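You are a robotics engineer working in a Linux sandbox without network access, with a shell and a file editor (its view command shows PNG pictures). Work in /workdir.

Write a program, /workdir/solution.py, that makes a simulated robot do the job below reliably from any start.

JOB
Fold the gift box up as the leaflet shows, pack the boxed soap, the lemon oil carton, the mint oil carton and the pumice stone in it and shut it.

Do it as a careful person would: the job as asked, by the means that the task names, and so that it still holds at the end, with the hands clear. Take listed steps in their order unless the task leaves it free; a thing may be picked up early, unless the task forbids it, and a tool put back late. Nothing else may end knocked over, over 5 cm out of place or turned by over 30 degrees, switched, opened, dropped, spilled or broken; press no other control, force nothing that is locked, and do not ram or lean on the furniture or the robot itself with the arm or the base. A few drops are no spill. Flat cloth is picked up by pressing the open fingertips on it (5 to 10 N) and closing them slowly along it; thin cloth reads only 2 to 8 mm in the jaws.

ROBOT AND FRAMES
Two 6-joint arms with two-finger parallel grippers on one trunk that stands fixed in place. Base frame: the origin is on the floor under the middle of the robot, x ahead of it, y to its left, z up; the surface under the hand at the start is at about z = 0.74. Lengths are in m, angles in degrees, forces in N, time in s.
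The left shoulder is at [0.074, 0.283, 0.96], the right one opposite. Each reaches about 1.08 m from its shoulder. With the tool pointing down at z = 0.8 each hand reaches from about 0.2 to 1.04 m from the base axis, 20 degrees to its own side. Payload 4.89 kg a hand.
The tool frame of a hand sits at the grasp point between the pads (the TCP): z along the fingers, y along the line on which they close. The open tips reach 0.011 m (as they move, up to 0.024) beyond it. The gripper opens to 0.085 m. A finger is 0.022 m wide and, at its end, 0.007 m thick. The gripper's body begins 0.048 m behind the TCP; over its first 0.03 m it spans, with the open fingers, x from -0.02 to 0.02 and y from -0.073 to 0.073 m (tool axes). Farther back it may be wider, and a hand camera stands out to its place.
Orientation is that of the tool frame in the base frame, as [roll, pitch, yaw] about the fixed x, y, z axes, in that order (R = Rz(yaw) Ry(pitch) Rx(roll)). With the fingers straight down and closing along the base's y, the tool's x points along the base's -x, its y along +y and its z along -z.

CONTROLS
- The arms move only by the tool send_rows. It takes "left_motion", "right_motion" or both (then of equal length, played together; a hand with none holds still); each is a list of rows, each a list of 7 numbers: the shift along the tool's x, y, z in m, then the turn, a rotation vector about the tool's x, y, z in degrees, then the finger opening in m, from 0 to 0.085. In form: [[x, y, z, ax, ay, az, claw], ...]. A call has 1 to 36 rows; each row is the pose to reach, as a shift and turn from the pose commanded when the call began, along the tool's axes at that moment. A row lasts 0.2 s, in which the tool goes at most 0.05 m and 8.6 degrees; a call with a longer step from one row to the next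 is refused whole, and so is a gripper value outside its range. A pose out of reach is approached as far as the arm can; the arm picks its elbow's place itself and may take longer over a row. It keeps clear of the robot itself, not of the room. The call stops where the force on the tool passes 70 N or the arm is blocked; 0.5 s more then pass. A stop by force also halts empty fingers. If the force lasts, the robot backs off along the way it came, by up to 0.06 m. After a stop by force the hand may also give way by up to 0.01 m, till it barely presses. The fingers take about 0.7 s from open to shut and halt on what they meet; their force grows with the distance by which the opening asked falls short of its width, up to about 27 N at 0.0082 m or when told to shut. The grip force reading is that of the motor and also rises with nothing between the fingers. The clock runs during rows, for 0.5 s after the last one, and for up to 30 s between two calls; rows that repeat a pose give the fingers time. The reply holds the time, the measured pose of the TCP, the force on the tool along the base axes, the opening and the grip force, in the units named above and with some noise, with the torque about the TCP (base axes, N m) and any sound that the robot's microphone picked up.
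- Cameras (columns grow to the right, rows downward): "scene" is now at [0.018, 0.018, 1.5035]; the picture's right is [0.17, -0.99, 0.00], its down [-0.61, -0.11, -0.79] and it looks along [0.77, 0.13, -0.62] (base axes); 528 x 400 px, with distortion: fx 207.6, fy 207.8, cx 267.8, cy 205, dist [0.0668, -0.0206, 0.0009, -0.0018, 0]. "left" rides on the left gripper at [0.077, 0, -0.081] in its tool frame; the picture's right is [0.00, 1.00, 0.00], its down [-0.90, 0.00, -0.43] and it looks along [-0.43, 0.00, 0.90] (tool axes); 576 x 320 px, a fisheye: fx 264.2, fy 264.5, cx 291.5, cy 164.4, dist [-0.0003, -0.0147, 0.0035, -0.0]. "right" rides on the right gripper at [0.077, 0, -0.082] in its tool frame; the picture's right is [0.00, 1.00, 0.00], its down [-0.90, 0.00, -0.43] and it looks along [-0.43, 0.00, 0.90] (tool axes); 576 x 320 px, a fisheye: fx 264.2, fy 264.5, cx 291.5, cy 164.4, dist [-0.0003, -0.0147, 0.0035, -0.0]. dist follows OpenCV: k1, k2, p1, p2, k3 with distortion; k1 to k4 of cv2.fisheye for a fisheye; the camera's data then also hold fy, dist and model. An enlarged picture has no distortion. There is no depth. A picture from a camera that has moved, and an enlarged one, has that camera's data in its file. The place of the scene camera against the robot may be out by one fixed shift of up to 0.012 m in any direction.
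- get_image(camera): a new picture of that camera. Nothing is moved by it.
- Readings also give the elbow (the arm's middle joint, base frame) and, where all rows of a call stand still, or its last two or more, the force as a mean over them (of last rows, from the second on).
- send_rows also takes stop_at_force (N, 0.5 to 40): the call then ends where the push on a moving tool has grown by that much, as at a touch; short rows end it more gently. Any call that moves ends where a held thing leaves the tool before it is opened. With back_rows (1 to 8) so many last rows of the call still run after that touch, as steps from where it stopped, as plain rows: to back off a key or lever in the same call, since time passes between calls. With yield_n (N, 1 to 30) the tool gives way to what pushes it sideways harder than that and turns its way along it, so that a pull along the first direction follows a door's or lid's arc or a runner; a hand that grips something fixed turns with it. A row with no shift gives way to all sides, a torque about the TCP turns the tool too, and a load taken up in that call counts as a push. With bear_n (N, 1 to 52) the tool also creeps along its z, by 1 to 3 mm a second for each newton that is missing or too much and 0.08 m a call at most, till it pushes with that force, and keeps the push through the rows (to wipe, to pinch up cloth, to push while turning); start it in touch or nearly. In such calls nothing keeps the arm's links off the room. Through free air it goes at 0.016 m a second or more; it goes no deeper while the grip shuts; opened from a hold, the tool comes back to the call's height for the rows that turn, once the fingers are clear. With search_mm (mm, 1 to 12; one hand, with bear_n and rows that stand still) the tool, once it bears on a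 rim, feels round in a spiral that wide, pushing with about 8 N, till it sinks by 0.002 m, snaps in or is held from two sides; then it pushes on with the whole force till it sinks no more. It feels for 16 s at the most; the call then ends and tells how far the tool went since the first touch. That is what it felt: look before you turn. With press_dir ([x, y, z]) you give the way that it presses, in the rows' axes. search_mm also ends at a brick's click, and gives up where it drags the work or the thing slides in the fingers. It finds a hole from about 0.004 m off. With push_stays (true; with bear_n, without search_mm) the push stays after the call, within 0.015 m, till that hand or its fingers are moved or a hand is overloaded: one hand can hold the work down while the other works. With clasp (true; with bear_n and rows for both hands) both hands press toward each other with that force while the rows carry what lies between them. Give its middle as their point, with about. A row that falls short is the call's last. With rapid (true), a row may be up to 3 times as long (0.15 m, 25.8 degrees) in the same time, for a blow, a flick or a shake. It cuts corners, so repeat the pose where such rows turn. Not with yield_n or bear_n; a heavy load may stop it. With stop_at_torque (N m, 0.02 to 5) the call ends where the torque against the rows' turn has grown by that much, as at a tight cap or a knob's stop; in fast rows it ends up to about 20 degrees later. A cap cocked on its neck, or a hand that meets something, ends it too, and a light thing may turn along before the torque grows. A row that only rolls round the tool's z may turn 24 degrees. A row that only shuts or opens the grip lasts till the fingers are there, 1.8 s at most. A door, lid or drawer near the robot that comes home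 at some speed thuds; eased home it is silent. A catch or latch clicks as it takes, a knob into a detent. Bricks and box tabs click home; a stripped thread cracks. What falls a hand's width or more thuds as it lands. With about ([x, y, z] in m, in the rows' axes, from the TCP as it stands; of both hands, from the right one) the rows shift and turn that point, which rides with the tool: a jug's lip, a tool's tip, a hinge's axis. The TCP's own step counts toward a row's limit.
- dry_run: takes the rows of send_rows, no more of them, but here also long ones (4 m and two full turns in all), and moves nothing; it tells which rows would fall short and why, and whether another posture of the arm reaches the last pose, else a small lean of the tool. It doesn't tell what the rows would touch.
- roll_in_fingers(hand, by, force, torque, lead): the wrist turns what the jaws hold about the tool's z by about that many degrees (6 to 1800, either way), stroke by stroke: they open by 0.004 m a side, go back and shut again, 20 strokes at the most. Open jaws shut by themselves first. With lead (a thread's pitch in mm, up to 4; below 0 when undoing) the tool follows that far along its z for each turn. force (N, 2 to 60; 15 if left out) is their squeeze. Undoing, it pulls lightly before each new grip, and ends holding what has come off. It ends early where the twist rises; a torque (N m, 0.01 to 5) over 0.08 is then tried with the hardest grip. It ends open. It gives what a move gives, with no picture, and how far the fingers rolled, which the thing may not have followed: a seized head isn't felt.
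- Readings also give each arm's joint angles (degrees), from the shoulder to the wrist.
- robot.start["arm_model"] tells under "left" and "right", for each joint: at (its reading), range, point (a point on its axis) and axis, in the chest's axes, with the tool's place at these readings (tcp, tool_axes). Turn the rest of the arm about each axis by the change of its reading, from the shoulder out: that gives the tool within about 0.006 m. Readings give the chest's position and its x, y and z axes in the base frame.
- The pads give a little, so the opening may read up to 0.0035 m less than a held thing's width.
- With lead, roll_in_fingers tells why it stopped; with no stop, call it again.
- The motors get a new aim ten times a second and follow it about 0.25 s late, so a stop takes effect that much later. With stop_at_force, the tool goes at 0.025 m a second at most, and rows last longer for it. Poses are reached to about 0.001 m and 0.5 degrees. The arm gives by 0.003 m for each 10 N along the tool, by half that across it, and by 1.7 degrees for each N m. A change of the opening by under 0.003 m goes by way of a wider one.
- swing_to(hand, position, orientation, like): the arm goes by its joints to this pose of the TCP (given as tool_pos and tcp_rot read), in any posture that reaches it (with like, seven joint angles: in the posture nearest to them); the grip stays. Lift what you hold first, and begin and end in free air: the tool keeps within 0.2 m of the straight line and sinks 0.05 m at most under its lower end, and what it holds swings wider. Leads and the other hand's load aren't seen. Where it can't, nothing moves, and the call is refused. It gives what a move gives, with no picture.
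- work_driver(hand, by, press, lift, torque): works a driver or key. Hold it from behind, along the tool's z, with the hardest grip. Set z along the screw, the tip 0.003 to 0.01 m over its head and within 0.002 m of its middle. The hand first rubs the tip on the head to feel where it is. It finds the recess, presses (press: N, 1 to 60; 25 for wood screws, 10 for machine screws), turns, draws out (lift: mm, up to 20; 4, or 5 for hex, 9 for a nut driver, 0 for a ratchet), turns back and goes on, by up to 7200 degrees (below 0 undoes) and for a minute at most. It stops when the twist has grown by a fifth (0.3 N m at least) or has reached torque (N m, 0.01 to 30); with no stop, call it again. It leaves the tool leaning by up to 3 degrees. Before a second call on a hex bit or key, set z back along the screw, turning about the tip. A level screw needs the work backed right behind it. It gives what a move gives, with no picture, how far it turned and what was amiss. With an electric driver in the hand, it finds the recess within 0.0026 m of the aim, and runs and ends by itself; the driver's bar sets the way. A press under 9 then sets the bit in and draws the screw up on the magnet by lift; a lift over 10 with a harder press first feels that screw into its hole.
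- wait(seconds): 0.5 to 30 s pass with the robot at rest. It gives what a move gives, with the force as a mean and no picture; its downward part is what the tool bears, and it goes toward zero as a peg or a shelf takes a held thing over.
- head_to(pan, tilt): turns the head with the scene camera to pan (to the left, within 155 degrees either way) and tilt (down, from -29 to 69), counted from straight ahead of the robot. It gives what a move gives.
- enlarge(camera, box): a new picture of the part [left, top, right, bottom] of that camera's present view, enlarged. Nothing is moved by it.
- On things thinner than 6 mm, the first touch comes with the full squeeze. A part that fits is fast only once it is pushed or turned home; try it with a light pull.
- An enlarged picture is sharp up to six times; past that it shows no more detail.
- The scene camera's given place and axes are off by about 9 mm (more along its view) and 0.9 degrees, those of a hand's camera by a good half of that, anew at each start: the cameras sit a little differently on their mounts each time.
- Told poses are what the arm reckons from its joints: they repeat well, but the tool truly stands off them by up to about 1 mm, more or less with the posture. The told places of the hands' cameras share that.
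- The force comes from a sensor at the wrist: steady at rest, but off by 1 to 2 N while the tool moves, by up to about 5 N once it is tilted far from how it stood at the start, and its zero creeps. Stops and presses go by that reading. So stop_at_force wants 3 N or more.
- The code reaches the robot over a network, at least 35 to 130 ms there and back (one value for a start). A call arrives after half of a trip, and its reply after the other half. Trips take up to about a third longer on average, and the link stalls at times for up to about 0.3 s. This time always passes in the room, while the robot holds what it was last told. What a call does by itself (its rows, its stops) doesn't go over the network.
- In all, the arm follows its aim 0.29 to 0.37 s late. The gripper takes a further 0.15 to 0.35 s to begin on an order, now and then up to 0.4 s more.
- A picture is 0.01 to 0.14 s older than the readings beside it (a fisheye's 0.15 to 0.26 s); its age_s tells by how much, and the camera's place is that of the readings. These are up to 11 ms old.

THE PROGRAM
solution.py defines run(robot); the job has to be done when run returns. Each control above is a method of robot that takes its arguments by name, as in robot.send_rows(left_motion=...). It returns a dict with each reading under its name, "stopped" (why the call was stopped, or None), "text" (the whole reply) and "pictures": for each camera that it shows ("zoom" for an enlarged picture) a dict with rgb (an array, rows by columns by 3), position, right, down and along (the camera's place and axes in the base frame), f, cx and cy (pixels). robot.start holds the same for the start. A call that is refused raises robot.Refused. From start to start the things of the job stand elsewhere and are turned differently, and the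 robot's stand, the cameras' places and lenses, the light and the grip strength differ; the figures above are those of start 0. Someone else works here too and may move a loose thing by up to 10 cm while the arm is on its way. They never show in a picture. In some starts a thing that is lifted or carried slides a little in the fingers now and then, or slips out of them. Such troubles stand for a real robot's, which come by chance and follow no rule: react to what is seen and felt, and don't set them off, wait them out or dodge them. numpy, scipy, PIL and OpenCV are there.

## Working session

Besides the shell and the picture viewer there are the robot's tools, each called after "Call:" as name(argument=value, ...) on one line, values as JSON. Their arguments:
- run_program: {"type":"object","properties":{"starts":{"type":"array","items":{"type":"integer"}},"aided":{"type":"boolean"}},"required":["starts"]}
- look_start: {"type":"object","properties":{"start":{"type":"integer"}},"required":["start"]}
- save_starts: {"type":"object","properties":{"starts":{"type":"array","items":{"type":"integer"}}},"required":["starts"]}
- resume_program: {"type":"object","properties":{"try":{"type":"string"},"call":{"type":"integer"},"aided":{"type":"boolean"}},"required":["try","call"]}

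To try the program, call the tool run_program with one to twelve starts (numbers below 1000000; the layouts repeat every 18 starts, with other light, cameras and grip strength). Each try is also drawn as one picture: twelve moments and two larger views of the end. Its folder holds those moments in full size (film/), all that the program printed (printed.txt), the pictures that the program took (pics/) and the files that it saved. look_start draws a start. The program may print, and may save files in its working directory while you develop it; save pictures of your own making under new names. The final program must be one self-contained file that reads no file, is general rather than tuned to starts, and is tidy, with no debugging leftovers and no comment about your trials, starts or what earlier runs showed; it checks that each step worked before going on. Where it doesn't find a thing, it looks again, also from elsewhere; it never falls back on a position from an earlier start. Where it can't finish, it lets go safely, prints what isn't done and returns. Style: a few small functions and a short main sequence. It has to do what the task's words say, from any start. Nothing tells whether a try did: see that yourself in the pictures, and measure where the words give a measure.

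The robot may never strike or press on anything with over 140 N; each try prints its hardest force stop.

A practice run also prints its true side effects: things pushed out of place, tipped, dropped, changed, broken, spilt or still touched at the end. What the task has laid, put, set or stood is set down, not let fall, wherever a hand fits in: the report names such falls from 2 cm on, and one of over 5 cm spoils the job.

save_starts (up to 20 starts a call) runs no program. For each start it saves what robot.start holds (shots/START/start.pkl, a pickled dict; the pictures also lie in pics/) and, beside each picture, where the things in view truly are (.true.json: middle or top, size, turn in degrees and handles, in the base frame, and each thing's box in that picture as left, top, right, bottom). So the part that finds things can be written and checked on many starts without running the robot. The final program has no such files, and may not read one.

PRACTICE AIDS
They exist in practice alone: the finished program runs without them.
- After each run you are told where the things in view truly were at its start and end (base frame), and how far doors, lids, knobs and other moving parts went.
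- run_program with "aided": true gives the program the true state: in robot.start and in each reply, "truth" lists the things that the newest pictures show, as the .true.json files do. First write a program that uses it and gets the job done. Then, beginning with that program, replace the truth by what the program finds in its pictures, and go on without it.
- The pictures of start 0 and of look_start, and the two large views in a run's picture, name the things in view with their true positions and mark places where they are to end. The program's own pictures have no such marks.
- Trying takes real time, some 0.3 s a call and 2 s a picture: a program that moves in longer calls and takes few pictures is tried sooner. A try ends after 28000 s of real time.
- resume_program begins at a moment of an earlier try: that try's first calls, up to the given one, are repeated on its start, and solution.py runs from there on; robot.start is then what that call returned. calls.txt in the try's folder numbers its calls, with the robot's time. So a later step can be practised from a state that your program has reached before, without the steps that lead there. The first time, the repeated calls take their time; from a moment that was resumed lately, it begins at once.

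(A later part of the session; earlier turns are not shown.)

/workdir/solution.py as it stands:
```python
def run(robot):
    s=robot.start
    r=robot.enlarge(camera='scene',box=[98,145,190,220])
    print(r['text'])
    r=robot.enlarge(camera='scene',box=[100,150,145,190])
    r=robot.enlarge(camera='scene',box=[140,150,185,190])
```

View /workdir/runs/004_start9/pics/001_zoom.png

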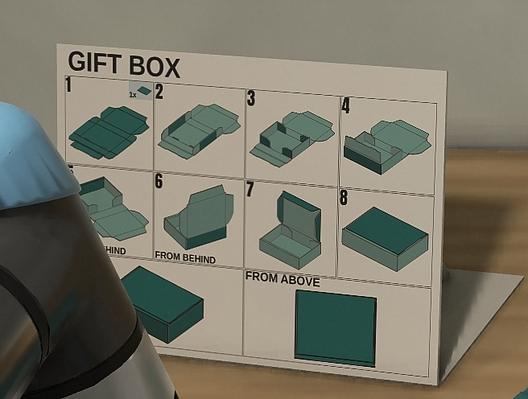

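View /workdir/runs/003_start0/pics/003_zoom.png

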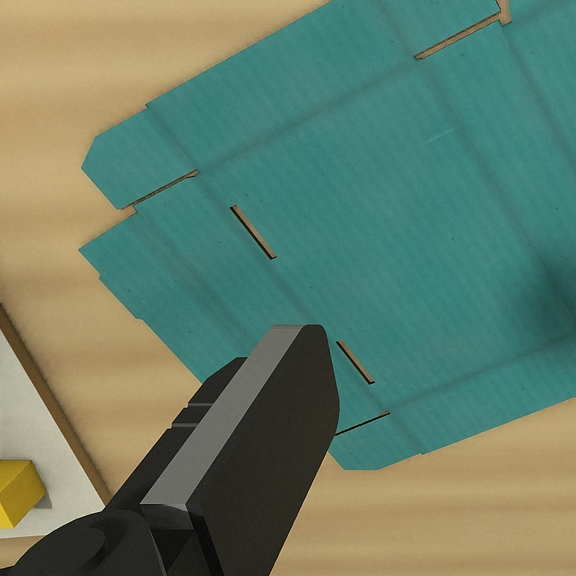

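View /workdir/runs/003_start0/film.png

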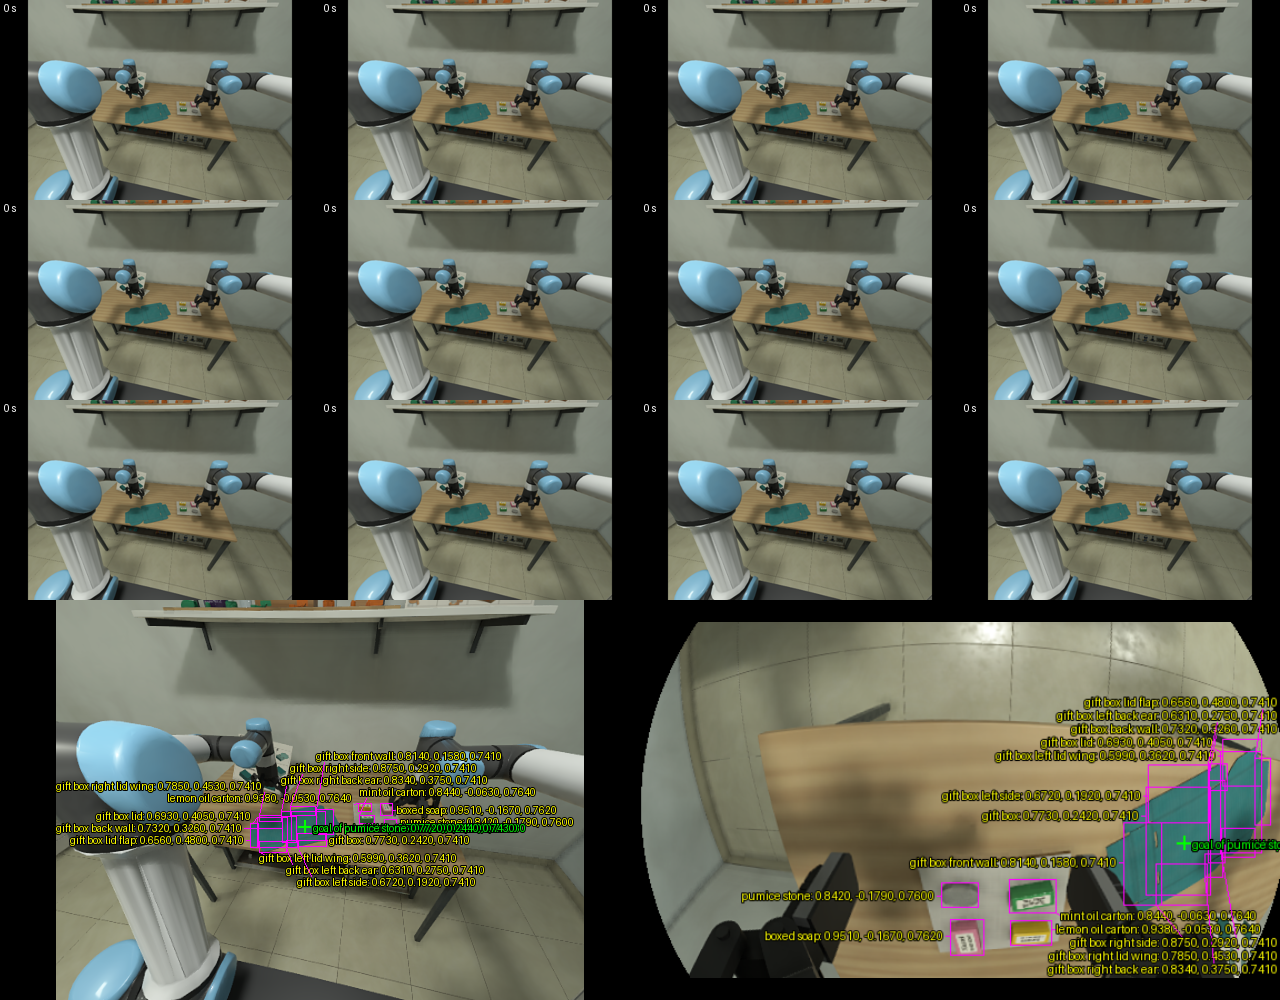

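```bash
cd /workdir; cat > dev/lib0.py <<'E'
import numpy as np, cv2, json, pickle
from scipy.spatial.transform import Rotation as Rot, Slerp

def rpy(r): return Rot.from_euler('xyz', r, degrees=True).as_matrix()
def down(yaw):
    """fingers down; tool x points along the base direction yaw"""
    c,s=np.cos(np.radians(yaw)),np.sin(np.radians(yaw))
    return np.array([[c,s,0],[s,-c,0],[0,0,-1.]])
def rot(axis,deg):
    a=np.array(axis,float); return Rot.from_rotvec(a/np.linalg.norm(a)*np.radians(deg)).as_matrix()

class Arms:
    def __init__(s,robot):
        s.robot=robot; s.r=robot.start
        s.p={h:np.array(s.r[h+'_tool_pos']) for h in('left','right')}
        s.R={h:rpy(s.r[h+'_tcp_rot']) for h in('left','right')}
        s.w={h:min(.085,s.r[h+'_width']) for h in('left','right')}
    def go(s,h,p,R=None,w=None,v=.04,**k):
        R=s.R[h] if R is None else R; w=s.w[h] if w is None else w; p=np.array(p,float)
        p0,R0=s.p[h],s.R[h]
        rv=Rot.from_matrix(R0.T@R).as_rotvec()
        n=max(1,int(np.ceil(max(np.linalg.norm(p-p0)/v,np.degrees(np.linalg.norm(rv))/8))))
        P=[(p0+(p-p0)*i/n,R0@Rot.from_rotvec(rv*i/n).as_matrix()) for i in range(1,n+1)]
        for a in range(0,n,36):
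            rows=[list(s.R[h].T@(q-s.p[h]))+list(Rot.from_matrix(s.R[h].T@Q).as_rotvec(degrees=True))+[w] for q,Q in P[a:a+36]]
            s.r=s.robot.send_rows(**{h+'_motion':[[float(x) for x in r] for r in rows]},**k)
            s.p[h],s.R[h]=P[a:a+36][-1]; s.w[h]=w
            if s.r['stopped']:
                s.p[h]=np.array(s.r[h+'_tool_pos']); s.R[h]=rpy(s.r[h+'_tcp_rot']); break
        return s.r
E
cat dev/lib0.py > solution.py; cat >> solution.py <<'E'
def run(robot):
    A=Arms(robot)
    r=A.go('left',[.70,.50,1.0],rot([0,0,1],15)@rot([0,1,0],-35)@down(180)); print(r['text']); print(r.keys(), r['pictures'].keys())
    r=robot.get_image(camera='left'); print(r['text'])
    r=A.go('left',[.85,.52,.88],rot([0,0,1],15)@rot([0,1,0],-45)@down(180)); print(r['text'])
    r=robot.get_image(camera='left')
    r=robot.enlarge(camera='left',box=[140,0,440,220])
    for i,(x,y) in enumerate([(.76,.2),(.7,.35)]):
        r=A.go('left',[x,y,.95],rot([0,1,0],25)@down(180))
        r=robot.get_image(camera='left')
        r=robot.enlarge(camera='left',box=[160,30,420,290])
    print(r.get('truth'))
E
```

```text
(no output)
```

Call:
run_program(starts=[0], aided=true)

```text
start 0: the program ran to its end; ended at 10 s after 11 calls; force stops 0; side effects: none; picture: runs/005_start0/film.png
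truly, at the start (base frame, m): gift box middle [0.773, 0.242, 0.741], turned 26.0 degrees; boxed soap middle [0.951, -0.167, 0.762], turned -170.0 degrees; gift box inside top [0.772, 0.244, 0.743], turned 26.0 degrees; lemon oil carton middle [0.938, -0.053, 0.764], turned -90.0 degrees; mint oil carton middle [0.844, -0.063, 0.764], turned -79.0 degrees; pumice stone middle [0.842, -0.179, 0.76], turned -94.0 degrees; gift box left lid wing middle [0.599, 0.362, 0.741], turned to 0.0 degrees (shut 90.0, open 0.0); gift box lid middle [0.693, 0.405, 0.741], turned to 0.0 degrees (shut 90.0, open 0.0); gift box back wall middle [0.732, 0.326, 0.741], turned to -0.0 degrees (shut 90.0, open 0.0); gift box left back ear middle [0.631, 0.275, 0.741], turned to 0.0 degrees (shut 90.0, open 0.0); gift box lid flap middle [0.656, 0.48, 0.741], turned to 0.0 degrees (shut 90.0, open 0.0); gift box left side middle [0.672, 0.192, 0.741], turned to 0.0 degrees (shut 90.0, open 0.0); gift box right lid wing middle [0.785, 0.453, 0.741], turned to 0.0 degrees (shut 90.0, open 0.0); gift box right back ear middle [0.834, 0.375, 0.741], turned to 0.0 degrees (shut 90.0, open 0.0); gift box right side middle [0.875, 0.292, 0.741], turned to 0.0 degrees (shut 90.0, open 0.0); gift box front wall middle [0.814, 0.158, 0.741], turned to -0.0 degrees (shut 90.0, open 0.0)
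truly, at the end (base frame, m): gift box middle [0.773, 0.242, 0.741], turned 26.0 degrees; boxed soap middle [0.951, -0.167, 0.762], turned -170.0 degrees; gift box inside top [0.772, 0.244, 0.743], turned 26.0 degrees; lemon oil carton middle [0.938, -0.053, 0.764], turned -90.0 degrees; mint oil carton middle [0.844, -0.063, 0.764], turned -79.0 degrees; pumice stone middle [0.842, -0.179, 0.76], turned -94.0 degrees; gift box back wall middle [0.732, 0.326, 0.741], turned to -0.0 degrees (shut 90.0, open 0.0); gift box lid middle [0.693, 0.405, 0.741], turned to 0.0 degrees (shut 90.0, open 0.0); gift box left back ear middle [0.631, 0.275, 0.741], turned to 0.0 degrees (shut 90.0, open 0.0); gift box left lid wing middle [0.599, 0.362, 0.741], turned to 0.0 degrees (shut 90.0, open 0.0); gift box right lid wing middle [0.785, 0.453, 0.741], turned to 0.0 degrees (shut 90.0, open 0.0); gift box right back ear middle [0.834, 0.375, 0.741], turned to 0.0 degrees (shut 90.0, open 0.0); gift box lid flap middle [0.656, 0.48, 0.741], turned to 0.0 degrees (shut 90.0, open 0.0); gift box left side middle [0.672, 0.192, 0.741], turned to 0.0 degrees (shut 90.0, open 0.0); gift box right side middle [0.875, 0.292, 0.741], turned to 0.0 degrees (shut 90.0, open 0.0); gift box front wall middle [0.814, 0.158, 0.741], turned to -0.0 degrees (shut 90.0, open 0.0)
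truly, parts that move: gift box left lid wing turns from 90 (shut) to 0 (open) degrees: 0 at the start, 0 to 0 on the way, 0 at the end; gift box lid turns from 90 (shut) to 0 (open) degrees: 0 at the start, 0 to 0 on the way, 0 at the end; gift box back wall turns from 90 (shut) to 0 (open) degrees: -0 at the start, -0 to -0 on the way, -0 at the end; gift box left back ear turns from 90 (shut) to 0 (open) degrees: 0 at the start, 0 to 0 on the way, 0 at the end; gift box lid flap turns from 90 (shut) to 0 (open) degrees: 0 at the start, 0 to 0 on the way, 0 at the end; gift box left side turns from 90 (shut) to 0 (open) degrees: 0 at the start, 0 to 0 on the way, 0 at the end; gift box right lid wing turns from 90 (shut) to 0 (open) degrees: 0 at the start, 0 to 0 on the way, 0 at the end; gift box right back ear turns from 90 (shut) to 0 (open) degrees: 0 at the start, 0 to 0 on the way, 0 at the end
', 'top': [0.772, 0.244, 0.743], 'size': [0.156, 0.106], 'yaw': 26.0}, {'name': 'lemon oil carton', 'centre': [0.938, -0.053, 0.764], 'size': [0.068, 0.03, 0.03], 'yaw': -90.0, 'tilt': 0, 'foot_top_z': [0.749, 0.779]}, {'name': 'mint oil carton', 'centre': [0.844, -0.063, 0.764], 'size': [0.068, 0.03, 0.03], 'yaw': -79.0, 'tilt': 0, 'foot_top_z': [0.749, 0.779]}, {'name': 'pumice stone', 'centre': [0.842, -0.179, 0.76], 'size': [0.058, 0.038, 0.023], 'yaw': -94.0, 'tilt': 0, 'foot_top_z': [0.749, 0.772]}, {'name': 'gift box back wall', 'centre': [0.732, 0.326, 0.741], 'moves': 'turns', 'axis': [0.9, 0.44, 0.0], 'pivot': [0.742, 0.306, 0.741], 'now': -0.0, 'shut_open': [90.0, 0.0]}, {'name': 'gift box lid', 'centre': [0.693, 0.405, 0.741], 'moves': 'turns', 'axis': [0.9, 0.44, 0.0], 'pivot': [0.723, 0.345, 0.741], 'now': 0.0, 'shut_open': [90.0, 0.0]}, {'name': 'gift box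 left back ear', 'centre': [0.631, 0.275, 0.741], 'handles': [[0.631, 0.296, 0.741]], 'moves': 'turns', 'axis': [0.9, 0.44, 0.0], 'pivot': [0.641, 0.253, 0.741], 'now': 0.0, 'shut_open': [90.0, 0.0]}, {'name': 'gift box left lid wing', 'centre': [0.599, 0.362, 0.741], 'handles': [[0.585, 0.366, 0.741]], 'moves': 'turns', 'axis': [-0.44, 0.9, 0.0], 'pivot': [0.615, 0.367, 0.741], 'now': 0.0, 'shut_open': [90.0, 0.0]}, {'name': 'gift box right lid wing', 'centre': [0.785, 0.453, 0.741], 'handles': [[0.79, 0.466, 0.741]], 'moves': 'turns', 'axis': [0.44, -0.9, 0.0], 'pivot': [0.771, 0.443, 0.741], 'now': 0.0, 'shut_open': [90.0, 0.0]}, {'name': 'gift box right back ear', 'centre': [0.834, 0.375, 0.741], 'handles': [[0.822, 0.389, 0.741]], 'moves': 'turns', 'axis': [0.9, 0.44, 0.0], 'pivot': [0.845, 0.354, 0.741], 'now': 0.0, 'shut_open': [90.0, 0.0]}, {'name': 'gift box lid flap', 'centre': [0.656, 0.48, 0.741], 'handles': [[0.652, 0.489, 0.741]], 'moves': 'turns', 'axis': [0.9, 0.44, 0.0], 'pivot': [0.664, 0.464, 0.741], 'now': 0.0, 'shut_open': [90.0, 0.0]}, {'name': 'gift box left side', 'centre': [0.672, 0.192, 0.741], 'moves': 'turns', 'axis': [-0.44, 0.9, 0.0], 'pivot': [0.691, 0.202, 0.741], 'now': 0.0, 'shut_open': [90.0, 0.0]}, {'name': 'gift box right side', 'centre': [0.875, 0.292, 0.741], 'moves': 'turns', 'axis': [0.44, -0.9, 0.0], 'pivot': [0.855, 0.283, 0.741], 'now': 0.0, 'shut_open': [90.0, 0.0]}, {'name': 'gift box front wall', 'centre': [0.814, 0.158, 0.741], 'moves': 'turns', 'axis': [-0.9, -0.44, 0.0], 'pivot': [0.805, 0.178, 0.741], 'now': -0.0, 'shut_open': [90.0, 0.0]}]
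```

```bash
cd /workdir; ls runs/005_start0/pics; head -c 2500 runs/005_start0/printed.txt; cat runs/005_start0/calls.txt
```

```text
000_left.json
000_left.png
000_right.json
000_right.png
000_scene.json
000_scene.png
002_left.json
002_left.png
004_left.json
004_left.png
005_zoom.json
005_zoom.png
008_left.json
008_left.png
009_zoom.json
009_zoom.png
011_left.json
011_left.png
012_zoom.json
012_zoom.png
t: 1.8
left_tool_pos: [0.6997, 0.4999, 1.0]
left_tcp_rot: [180.0, 35.2, -164.9]
left_ft_force: [0.3, -0.7, 0.7]
left_ft_torque: [0.02, 0.09, 0.09]
left_width: 0.0853
left_finger_force: 0.1
left_joint angles: [-20.2, 12.6, 0.0, 114.1, 161.8, 87.0, -4.2]
left_elbow: [0.1489, 0.4462, 1.3751]
right_tool_pos: [0.5913, -0.1757, 1.0319]
right_tcp_rot: [179.9, 0.0, 179.9]
right_ft_force: [0.1, 0.0, 0.0]
right_ft_torque: [0.02, 0.01, -0.01]
right_width: 0.0853
right_finger_force: 0.1
right_joint angles: [11.4, 12.3, 0.0, 92.7, 105.0, 89.9, 11.5]
right_elbow: [0.1471, -0.3949, 1.3751]
left joints allow a turn about the tool's z of: [170.0, -180.0]
chest position: [0.0, 0.0001, 0.9599]
chest axes: [[1.0, 0.0001, -0.0001], [-0.0001, 1.0, 0.0], [0.0001, 0.0, 1.0]]
head pan, tilt: [9.8, 38.3]
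dict_keys(['stopped', 'text', 't', 'left_tool_pos', 'left_tcp_rot', 'left_ft_force', 'left_ft_torque', 'left_width', 'left_finger_force', 'left_joint angles', 'left_elbow', 'right_tool_pos', 'right_tcp_rot', 'right_ft_force', 'right_ft_torque', 'right_width', 'right_finger_force', 'right_joint angles', 'right_elbow', "left joints allow a turn about the tool's z of", 'chest position', 'chest axes', 'head pan, tilt', 'truth', 'pictures']) dict_keys([])
taken
t: 3.7
left_tool_pos: [0.8501, 0.5203, 0.8801]
left_tcp_rot: [179.8, 44.8, -165.0]
left_ft_force: [0.6, -1.3, 1.2]
left_ft_torque: [0.04, 0.18, 0.15]
left_width: 0.0853
left_finger_force: 0.1
left_joint angles: [-17.4, 41.9, 0.0, 96.8, 183.5, 88.5, -1.7]
left_elbow: [0.333, 0.4981, 1.2759]
right_tool_pos: [0.5914, -0.1758, 1.0318]
right_tcp_rot: [179.9, 0.0, 179.9]
right_ft_force: [0.1, 0.2, -0.4]
right_ft_torque: [-0.03, 0.01, 0.0]
right_width: 0.0853
right_finger_force: 0.0
right_joint angles: [11.4, 12.3, 0.0, 92.7, 105.0, 89.9, 11.5]
right_elbow: [0.1471, -0.3949, 1.3751]
left joints allow a turn about the tool's z of: [170.0, -170.0]
chest position: [0.0001, 0.0002, 0.9599]
chest axes: [[1.0, -0.0001, -0.0001], [0.0001, 1.0, -0.0002], [0.0001, 0.0002, 1.0]]
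head pan, tilt: [9.8, 38.3]
[{'name': 'gift box', 'centre': [0.773, 0.242, 0.741], 'size': [0.183, 0.143, 0.003], 'yaw': 26.0, 'tilt': 0, 'foot_top_z': [0.74, 0.743]}, {'name': 'boxed soap', 'centre': [0.951, -0.167, 0.762], 'size': [0.072, 0.046, 0.026], 'yaw': -170.0, 'tilt': 0, 'foot_top_z': [0.749, 0.775]}, {'name': 'gift box inside', 'top': [0.772, 0.244, 0.743], 'size': [0.156, 0.106], 'yaw': 26.0}, {'name': 'lemon oil carton', 'centre': [0.938, -0.053, 0.764], 'siz1 1.8 s send_rows
2 1.9 s get_image
3 3.7 s send_rows
4 3.8 s get_image
5 3.9 s enlarge
6 7.2 s send_rows
7 7.3 s get_image
8 7.4 s enlarge
9 9.9 s send_rows
10 10.0 s get_image
11 10.1 s enlarge
```

View /workdir/runs/005_start0/pics/004_left.png

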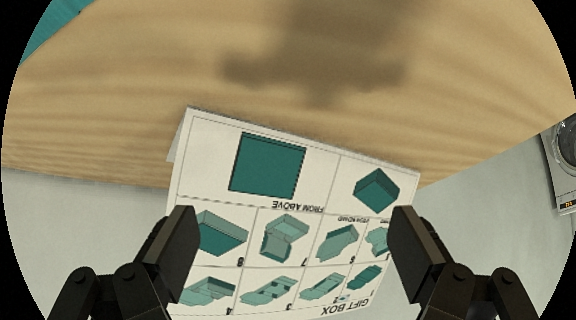

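View /workdir/runs/005_start0/pics/005_zoom.png

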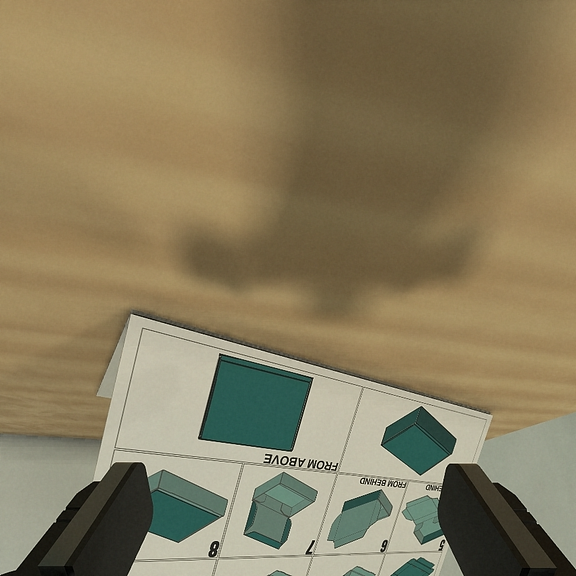

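View /workdir/runs/005_start0/pics/008_left.png

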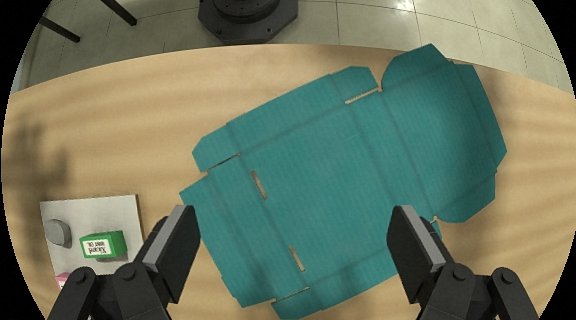

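```bash
cd /workdir; cat dev/lib0.py > solution.py; cat >> solution.py <<'E'
def run(robot):
    A=Arms(robot)
    r=A.go('left',[.80,.52,.95],rot([0,0,1],5)@rot([0,1,0],-50)@down(180))
    r=A.go('left',[.86,.53,.93],rot([0,0,1],0)@rot([0,1,0],-62)@down(180)); print(r['text'])
    r=robot.get_image(camera='left')
    r=robot.enlarge(camera='left',box=[160,0,420,260])
    for x,y in [(170,90),(290,90),(170,10),(290,10)]:
        r=robot.enlarge(camera='left',box=[x,y,x+130,y+130])
    r=A.go('left',[.76,.3,1.0],down(180))
    c=np.array([.773,.242,0]); Rb=rot([0,0,1],26)
    for i,(u,v,z) in enumerate([(0,.06,1.05),(0,-.09,.9),(0,.06,.9),(0,.2,.9)]):
        R=Rb@rot([0,1,0],25.5)@down(180)
        cam=c+Rb@np.array([u,v,0])+[0,0,z+.1]
        r=A.go('left',cam-R@np.array([.077,0,-.081]),R)
        r=robot.wait(seconds=.5)
        r=robot.get_image(camera='left')
        r=robot.enlarge(camera='left',box=[140,10,440,310])
E
```

```text
(no output)
```

Call:
run_program(starts=[0])

```text
start 0: the program ran to its end; ended at 20 s after 25 calls; force stops 0; side effects: none; picture: runs/006_start0/film.png
truly, at the start (base frame, m): gift box middle [0.773, 0.242, 0.741], turned 26.0 degrees; boxed soap middle [0.951, -0.167, 0.762], turned -170.0 degrees; gift box inside top [0.772, 0.244, 0.743], turned 26.0 degrees; lemon oil carton middle [0.938, -0.053, 0.764], turned -90.0 degrees; mint oil carton middle [0.844, -0.063, 0.764], turned -79.0 degrees; pumice stone middle [0.842, -0.179, 0.76], turned -94.0 degrees; gift box left lid wing middle [0.599, 0.362, 0.741], turned to 0.0 degrees (shut 90.0, open 0.0); gift box lid middle [0.693, 0.405, 0.741], turned to 0.0 degrees (shut 90.0, open 0.0); gift box back wall middle [0.732, 0.326, 0.741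], turned to -0.0 degrees (shut 90.0, open 0.0); gift box left back ear middle [0.631, 0.275, 0.741], turned to 0.0 degrees (shut 90.0, open 0.0); gift box lid flap middle [0.656, 0.48, 0.741], turned to 0.0 degrees (shut 90.0, open 0.0); gift box left side middle [0.672, 0.192, 0.741], turned to 0.0 degrees (shut 90.0, open 0.0); gift box right lid wing middle [0.785, 0.453, 0.741], turned to 0.0 degrees (shut 90.0, open 0.0); gift box right back ear middle [0.834, 0.375, 0.741], turned to 0.0 degrees (shut 90.0, open 0.0); gift box right side middle [0.875, 0.292, 0.741], turned to 0.0 degrees (shut 90.0, open 0.0); gift box front wall middle [0.814, 0.158, 0.741], turned to -0.0 degrees (shut 90.0, open 0.0)
truly, at the end (base frame, m): gift box middle [0.773, 0.242, 0.741], turned 26.0 degrees; boxed soap middle [0.951, -0.167, 0.762], turned -170.0 degrees; gift box inside top [0.772, 0.244, 0.743], turned 26.0 degrees; lemon oil carton middle [0.938, -0.053, 0.764], turned -90.0 degrees; mint oil carton middle [0.844, -0.063, 0.764], turned -79.0 degrees; pumice stone middle [0.842, -0.179, 0.76], turned -94.0 degrees; gift box lid middle [0.693, 0.405, 0.741], turned to 0.0 degrees (shut 90.0, open 0.0); gift box right lid wing middle [0.785, 0.453, 0.741], turned to 0.0 degrees (shut 90.0, open 0.0); gift box lid flap middle [0.656, 0.48, 0.741], turned to 0.0 degrees (shut 90.0, open 0.0); gift box back wall middle [0.732, 0.326, 0.741], turned to -0.0 degrees (shut 90.0, open 0.0); gift box right back ear middle [0.834, 0.375, 0.741], turned to 0.0 degrees (shut 90.0, open 0.0); gift box left lid wing middle [0.599, 0.362, 0.741], turned to 0.0 degrees (shut 90.0, open 0.0); gift box left back ear middle [0.631, 0.275, 0.741], turned to 0.0 degrees (shut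 90.0, open 0.0); gift box right side middle [0.875, 0.292, 0.741], turned to 0.0 degrees (shut 90.0, open 0.0); gift box left side middle [0.672, 0.192, 0.741], turned to 0.0 degrees (shut 90.0, open 0.0); gift box front wall middle [0.814, 0.158, 0.741], turned to -0.0 degrees (shut 90.0, open 0.0)
truly, parts that move: gift box left lid wing turns from 90 (shut) to 0 (open) degrees: 0 at the start, 0 to 0 on the way, 0 at the end; gift box lid turns from 90 (shut) to 0 (open) degrees: 0 at the start, 0 to 0 on the way, 0 at the end; gift box back wall turns from 90 (shut) to 0 (open) degrees: -0 at the start, -0 to -0 on the way, -0 at the end; gift box left back ear turns from 90 (shut) to 0 (open) degrees: 0 at the start, 0 to 0 on the way, 0 at the end; gift box lid flap turns from 90 (shut) to 0 (open) degrees: 0 at the start, 0 to 0 on the way, 0 at the end; gift box left side turns from 90 (shut) to 0 (open) degrees: 0 at the start, 0 to 0 on the way, 0 at the end; gift box right lid wing turns from 90 (shut) to 0 (open) degrees: 0 at the start, 0 to 0 on the way, 0 at the end; gift box right back ear turns from 90 (shut) to 0 (open) degrees: 0 at the start, 0 to 0 on the way, 0 at the end
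t: 3.2
left_tool_pos: [0.8597, 0.5302, 0.9301]
left_tcp_rot: [-179.9, 62.0, -179.9]
left_ft_force: [1.4, -0.7, 1.5]
left_ft_torque: [-0.09, 0.26, 0.09]
left_width: 0.0853
left_finger_force: 0.2
left_joint angles: [-23.6, 43.5, 0.0, 99.1, 202.5, 69.3, -11.5]
left_elbow: [0.3309, 0.5309, 1.2679]
right_tool_pos: [0.5914, -0.1758, 1.0318]
right_tcp_rot: [179.9, 0.0, 179.9]
right_ft_force: [0.4, -0.1, -0.3]
right_ft_torque: [0.03, 0.05, -0.01]
right_width: 0.0853
right_finger_force: 0.0
right_joint angles: [11.4, 12.3, 0.0, 92.7, 105.0, 89.9, 11.5]
right_elbow: [0.1471, -0.3949, 1.3751]
left joints allow a turn about the tool's z of: [160.0, -180.0]
chest position: [0.0001, 0.0002, 0.9599]
chest axes: [[1.0, 0.0, -0.0001], [0.0, 1.0, 0.0], [0.0001, 0.0, 1.0]]
head pan, tilt: [9.8, 38.3]
```

```bash
cd /workdir; ls runs/006_start0/pics/*.png; python3 -c "
from PIL import Image
import glob
f=sorted(glob.glob('runs/006_start0/pics/*zoom.png'))
W=Image.new('RGB',(1152+576,1152))
for i,k in enumerate([2,1,4,3]): W.paste(Image.open(f[k]).rotate(180),(576*(i%2),576*(i//2)))
W.paste(Image.open(f[0]).rotate(180),(1152,0))
W.save('dev/leaf.png')"
```

```text
runs/006_start0/pics/000_left.png
runs/006_start0/pics/000_right.png
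runs/006_start0/pics/000_scene.png
runs/006_start0/pics/003_left.png
runs/006_start0/pics/004_zoom.png
runs/006_start0/pics/005_zoom.png
runs/006_start0/pics/006_zoom.png
runs/006_start0/pics/007_zoom.png
runs/006_start0/pics/008_zoom.png
runs/006_start0/pics/013_left.png
runs/006_start0/pics/014_zoom.png
runs/006_start0/pics/018_left.png
runs/006_start0/pics/019_zoom.png
runs/006_start0/pics/022_left.png
runs/006_start0/pics/023_zoom.png
runs/006_start0/pics/027_left.png
runs/006_start0/pics/028_zoom.png
```

View /workdir/dev/leaf.png

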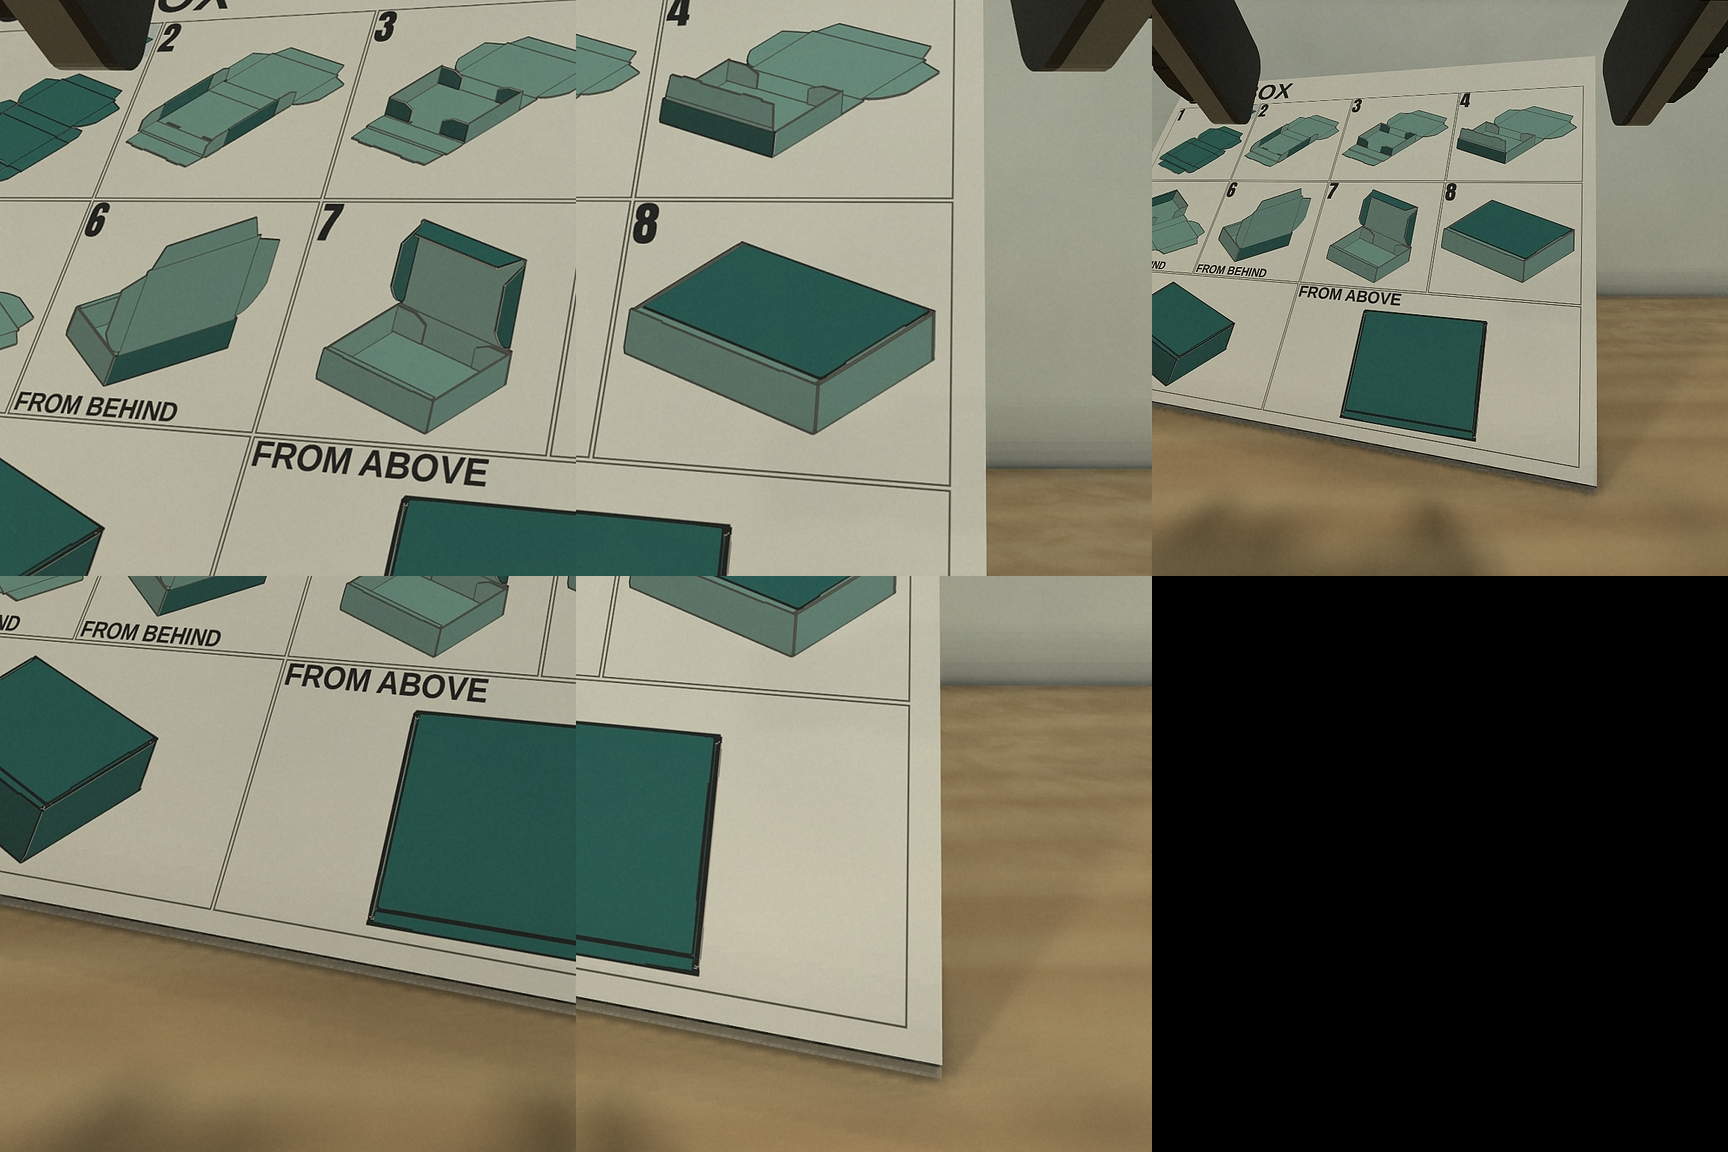

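```bash
cd /workdir; cat > dev/cam.py <<'E'
import numpy as np, cv2, json
from PIL import Image
def load(path):
    d=json.load(open(path.replace('.png','.json'))); 
    d={k:(np.array(v) if isinstance(v,list) else v) for k,v in d.items()}
    d['rgb']=np.array(Image.open(path).convert('RGB')); return d
def project(p,X):
    X=np.asarray(X,float)-p['position']
    x,y,z=X@p['right'],X@p['down'],X@p['along']
    m=p.get('model')
    if m=='fisheye':
        r=np.hypot(x,y)+1e-12; t=np.arctan2(r,z); k=p['dist']
        td=t*(1+k[0]*t**2+k[1]*t**4+k[2]*t**6+k[3]*t**8); a,b=x/r*td,y/r*td
    else:
        a,b=x/z,y/z
        if m=='radial':
            k=p['dist']; r2=a*a+b*b; g=1+k[0]*r2+k[1]*r2**2+k[4]*r2**3
            a,b=a*g+2*k[2]*a*b+k[3]*(r2+2*a*a),b*g+k[2]*(r2+2*b*b)+2*k[3]*a*b
    return np.stack([p['cx']+p['f']*a,p['cy']+p.get('fy',p['f'])*b],-1)
def ortho(p,c,yaw,u0,u1,v0,v1,res,z):
    u,v=np.meshgrid(np.arange(u0,u1,res),np.arange(v1,v0,-res))
    cs,sn=np.cos(np.radians(yaw)),np.sin(np.radians(yaw))
    X=np.stack([c[0]+cs*u-sn*v,c[1]+sn*u+cs*v,np.full_like(u,z)],-1)
    q=project(p,X).astype(np.float32)
    return cv2.remap(p['rgb'],q[...,0],q[...,1],cv2.INTER_CUBIC)
E
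cat runs/006_start0/pics/019_zoom.json; python3 -c "
import sys; sys.path.insert(0,'dev')
from cam import *
for n in ['014','019','023','028']:
    p=load(f'runs/006_start0/pics/{n}_zoom.png')
    o=ortho(p,(.773,.242),26,-.16,.16,-.2,.32,.0004,.743)
    o=np.ascontiguousarray(o)
    for u in range(-150,160,50): cv2.line(o,(int((u+160)/.4),0),(int((u+160)/.4),15),(255,255,255)); cv2.putText(o,str(u),(int((u+160)/.4),25),0,.4,(255,255,255))
    for v in range(-200,320,50): cv2.line(o,(0,int((320-v)/.4)),(15,int((320-v)/.4)),(255,255,255)); cv2.putText(o,str(v),(15,int((320-v)/.4)),0,.4,(255,255,255))
    Image.fromarray(o).save(f'dev/o{n}.png')
W=Image.new('RGB',(2400,1300))
for i,n in enumerate(['019','023','028']): W.paste(Image.open(f'dev/o{n}.png'),(800*i,0))
W.save('dev/o.png')
"
```

```text
{"position": [0.8119, 0.1616, 0.9997], "right": [-0.4406, 0.8977, -0.004], "down": [0.8977, 0.4406, 0.0028], "along": [0.0043, -0.0024, -1.0], "f": 386.2, "cx": 291.6, "cy": 298.9, "age_s": 0.183}
```

View /workdir/dev/o.png

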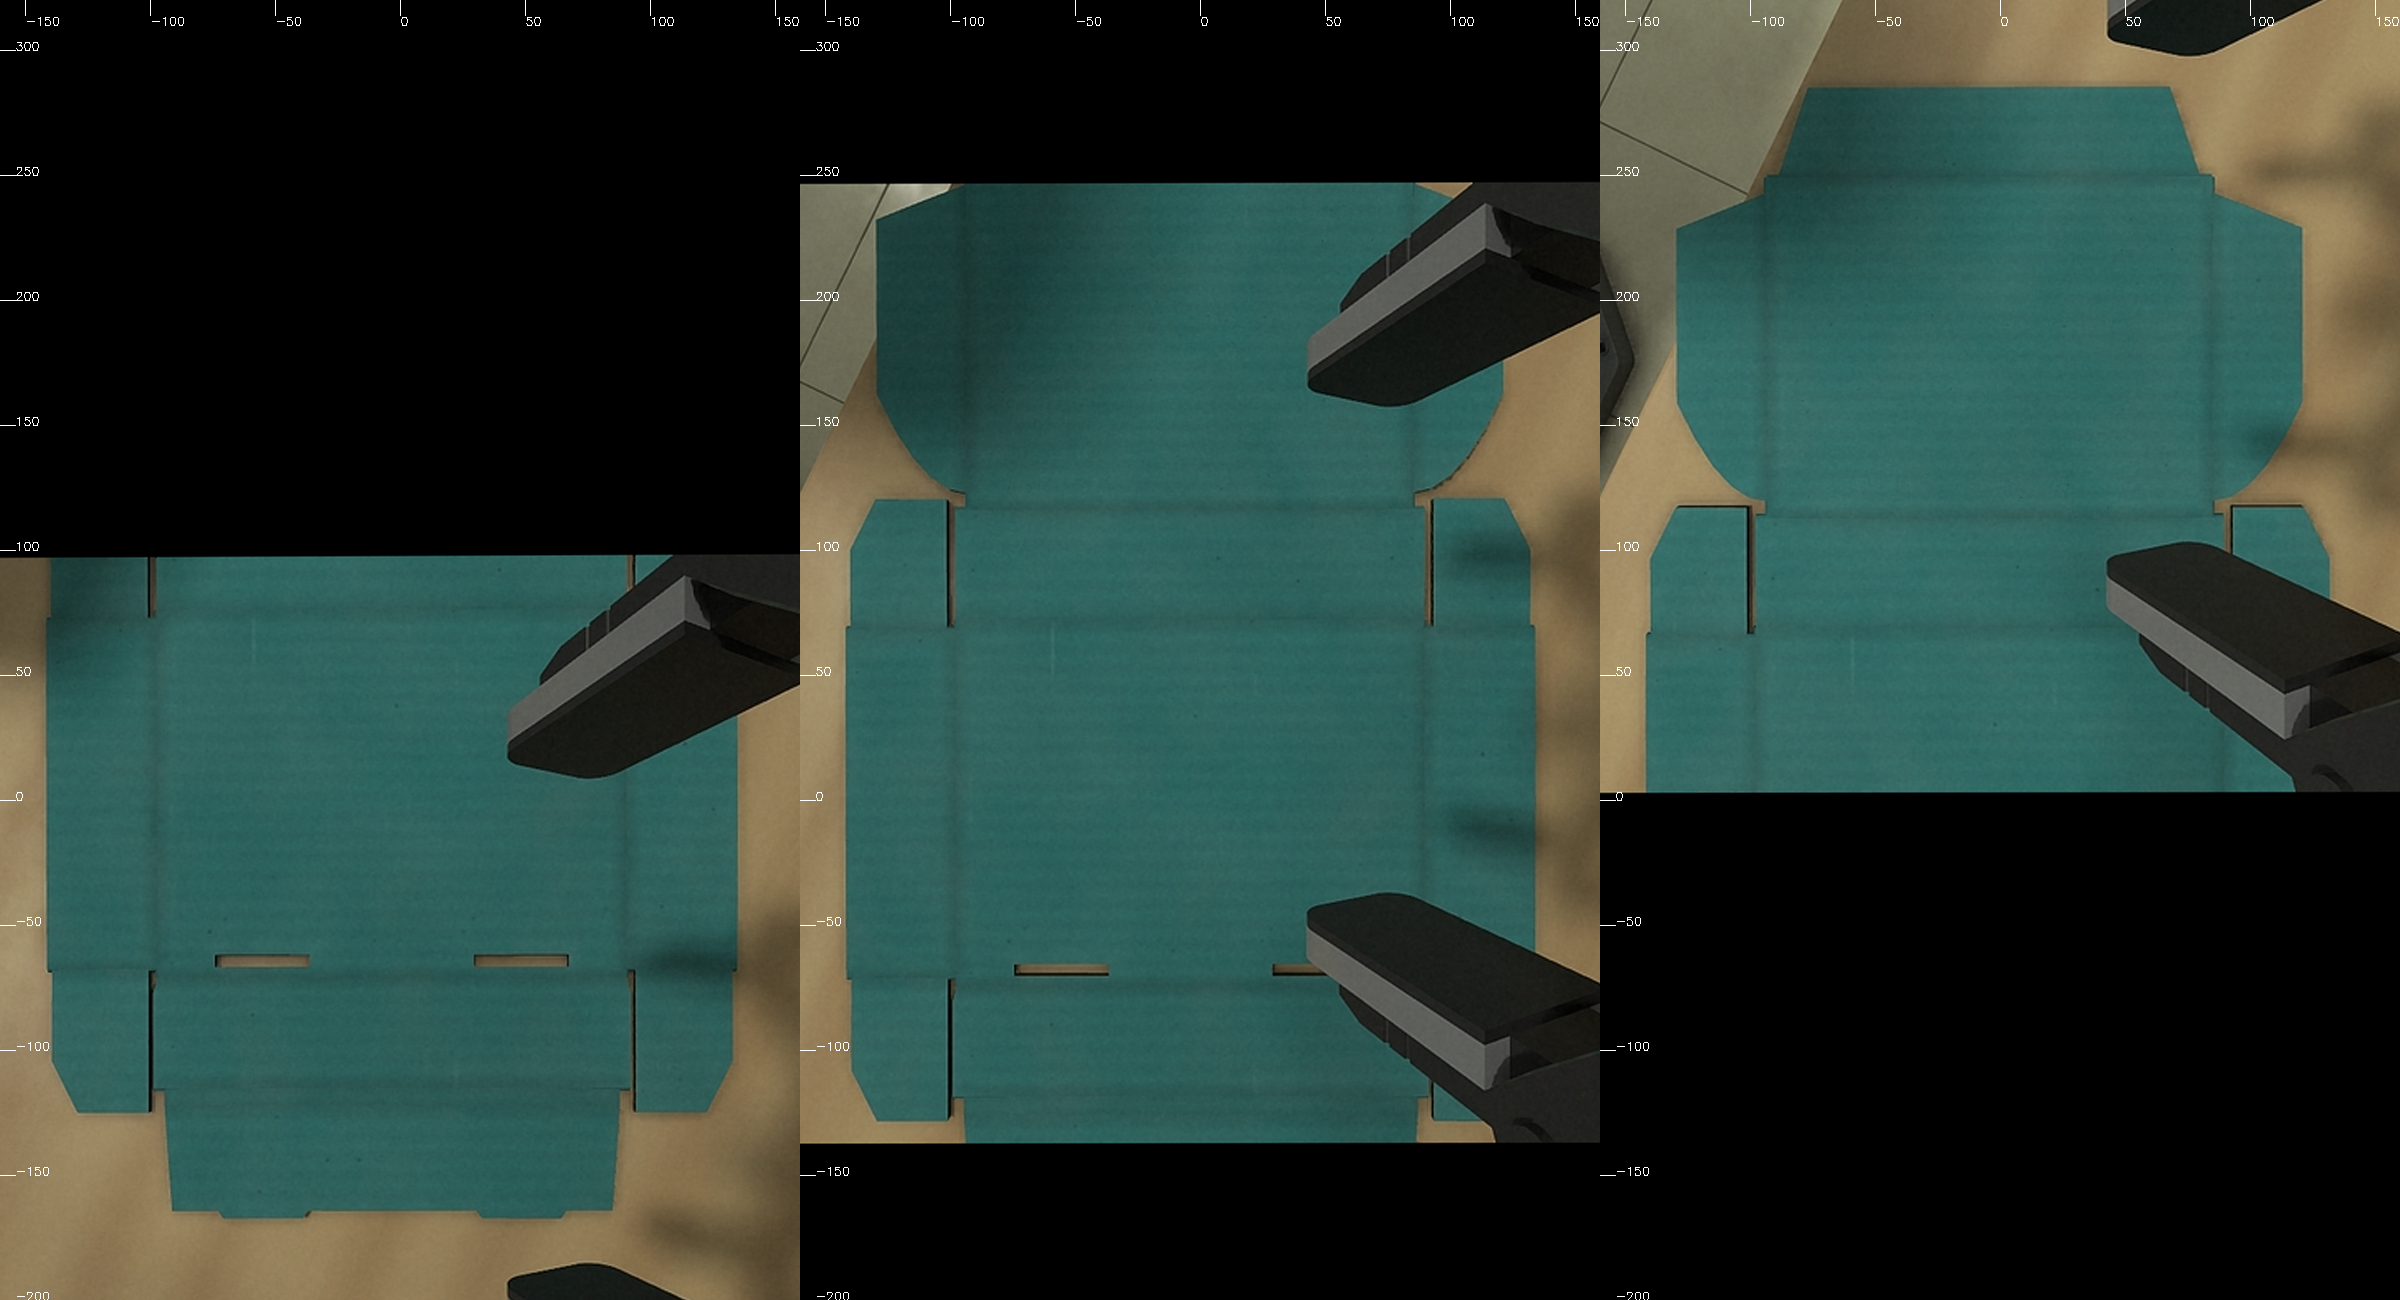

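```bash
cd /workdir; cat > dev/geo.py <<'E'
import json,numpy as np,collections
acc=collections.defaultdict(list)
for i in range(18):
    T={}
    for c in ['scene','left','right']:
        for t in json.load(open(f'shots/{i}/pics/000_{c}.true.json'))['things']: T[t['name']]=t
    b=T['gift box']; a=np.radians(b['yaw']); M=np.array([[np.cos(a),np.sin(a)],[-np.sin(a),np.cos(a)]])
    f=lambda p:M@(np.array(p[:2])-b['centre'][:2])*1000
    for n,t in T.items():
        if 'pivot' in t: acc[n].append(np.r_[f(t['pivot']),f(t['centre']),t['pivot'][2]*1000])
for n,v in acc.items(): print(n,len(v),np.round(np.mean(v,0),1))
E
python3 dev/geo.py
cat dev/lib0.py > solution.py; cat >> solution.py <<'E'
def run(robot):
    A=Arms(robot)
    A.go('right',[.62,-.1,.95],down(180),0)
    # left camera looks along -y at the right hand
    z=np.array([0,-1.,0]); x=np.array([0,0,1.]); 
    R=np.stack([x,np.cross(z,x),z],1); R=R@rot([0,1,0],25.5)
    cam=np.array([.62,.25,1.06])
    r=A.go('left',[.62,.3,1.05],down(90+0),.085)
    r=A.go('left',cam-R@np.array([.077,0,-.081]),R); print(r['text'])
    for yaw,w in [(180,0),(270,0),(270,.085),(270,.04)]:
        A.go('right',[.62,-.1,.95],down(yaw),w); r=robot.wait(seconds=1.5)
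        r=robot.enlarge(camera='left',box=[190,60,390,260]); 
    A.go('left',[.62,.35,1.05],down(135))
    for w in (0,.02,.04,.06,.085):
        A.go('right',[.62,-.1,.78],down(180),w); robot.wait(seconds=1)
        r=A.go('right',[.62,-.1,.74],v=.004,stop_at_force=3); print(w,r['stopped'],r['right_tool_pos'],r['right_ft_force'],r['right_width'])
        r=robot.wait(seconds=1); print(r['right_tool_pos'],r['right_ft_force'])
        A.go('right',[.62,-.1,.78])
E
```

```text
gift box left lid wing 11 [ -87.   181.3 -103.2  184.1  741. ]
gift box lid 11 [1.000e-01 1.145e+02 0.000e+00 1.813e+02 7.410e+02]
gift box back wall 16 [-1.00e-01  7.16e+01 -0.00e+00  9.33e+01  7.41e+02]
gift box left back ear 15 [-113.8   68.1 -112.9   92.6  741. ]
gift box lid flap 8 [-1.000e-01  2.475e+02 -2.000e-01  2.647e+02  7.410e+02]
gift box left side 17 [-9.150e+01 -1.000e-01 -1.131e+02  0.000e+00  7.410e+02]
gift box right lid wing 5 [ 86.6 181.4 102.8 184.2 741. ]
gift box right back ear 10 [113.9  68.3 112.7  92.7 741. ]
gift box right side 13 [9.140e+01 1.000e-01 1.132e+02 2.000e-01 7.410e+02]
gift box front wall 16 [ 1.00e-01 -7.16e+01  0.00e+00 -9.33e+01  7.41e+02]
gift box inner wall 9 [ 1.000e-01 -1.212e+02  0.000e+00 -1.424e+02  7.410e+02]
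gift box wall top 12 [   0.  -114.6   -0.  -118.   741. ]
gift box right front ear 8 [113.8 -68.2 113.  -95.3 741. ]
gift box left front ear 15 [-113.8  -68.1 -113.1  -95.3  741. ]
```

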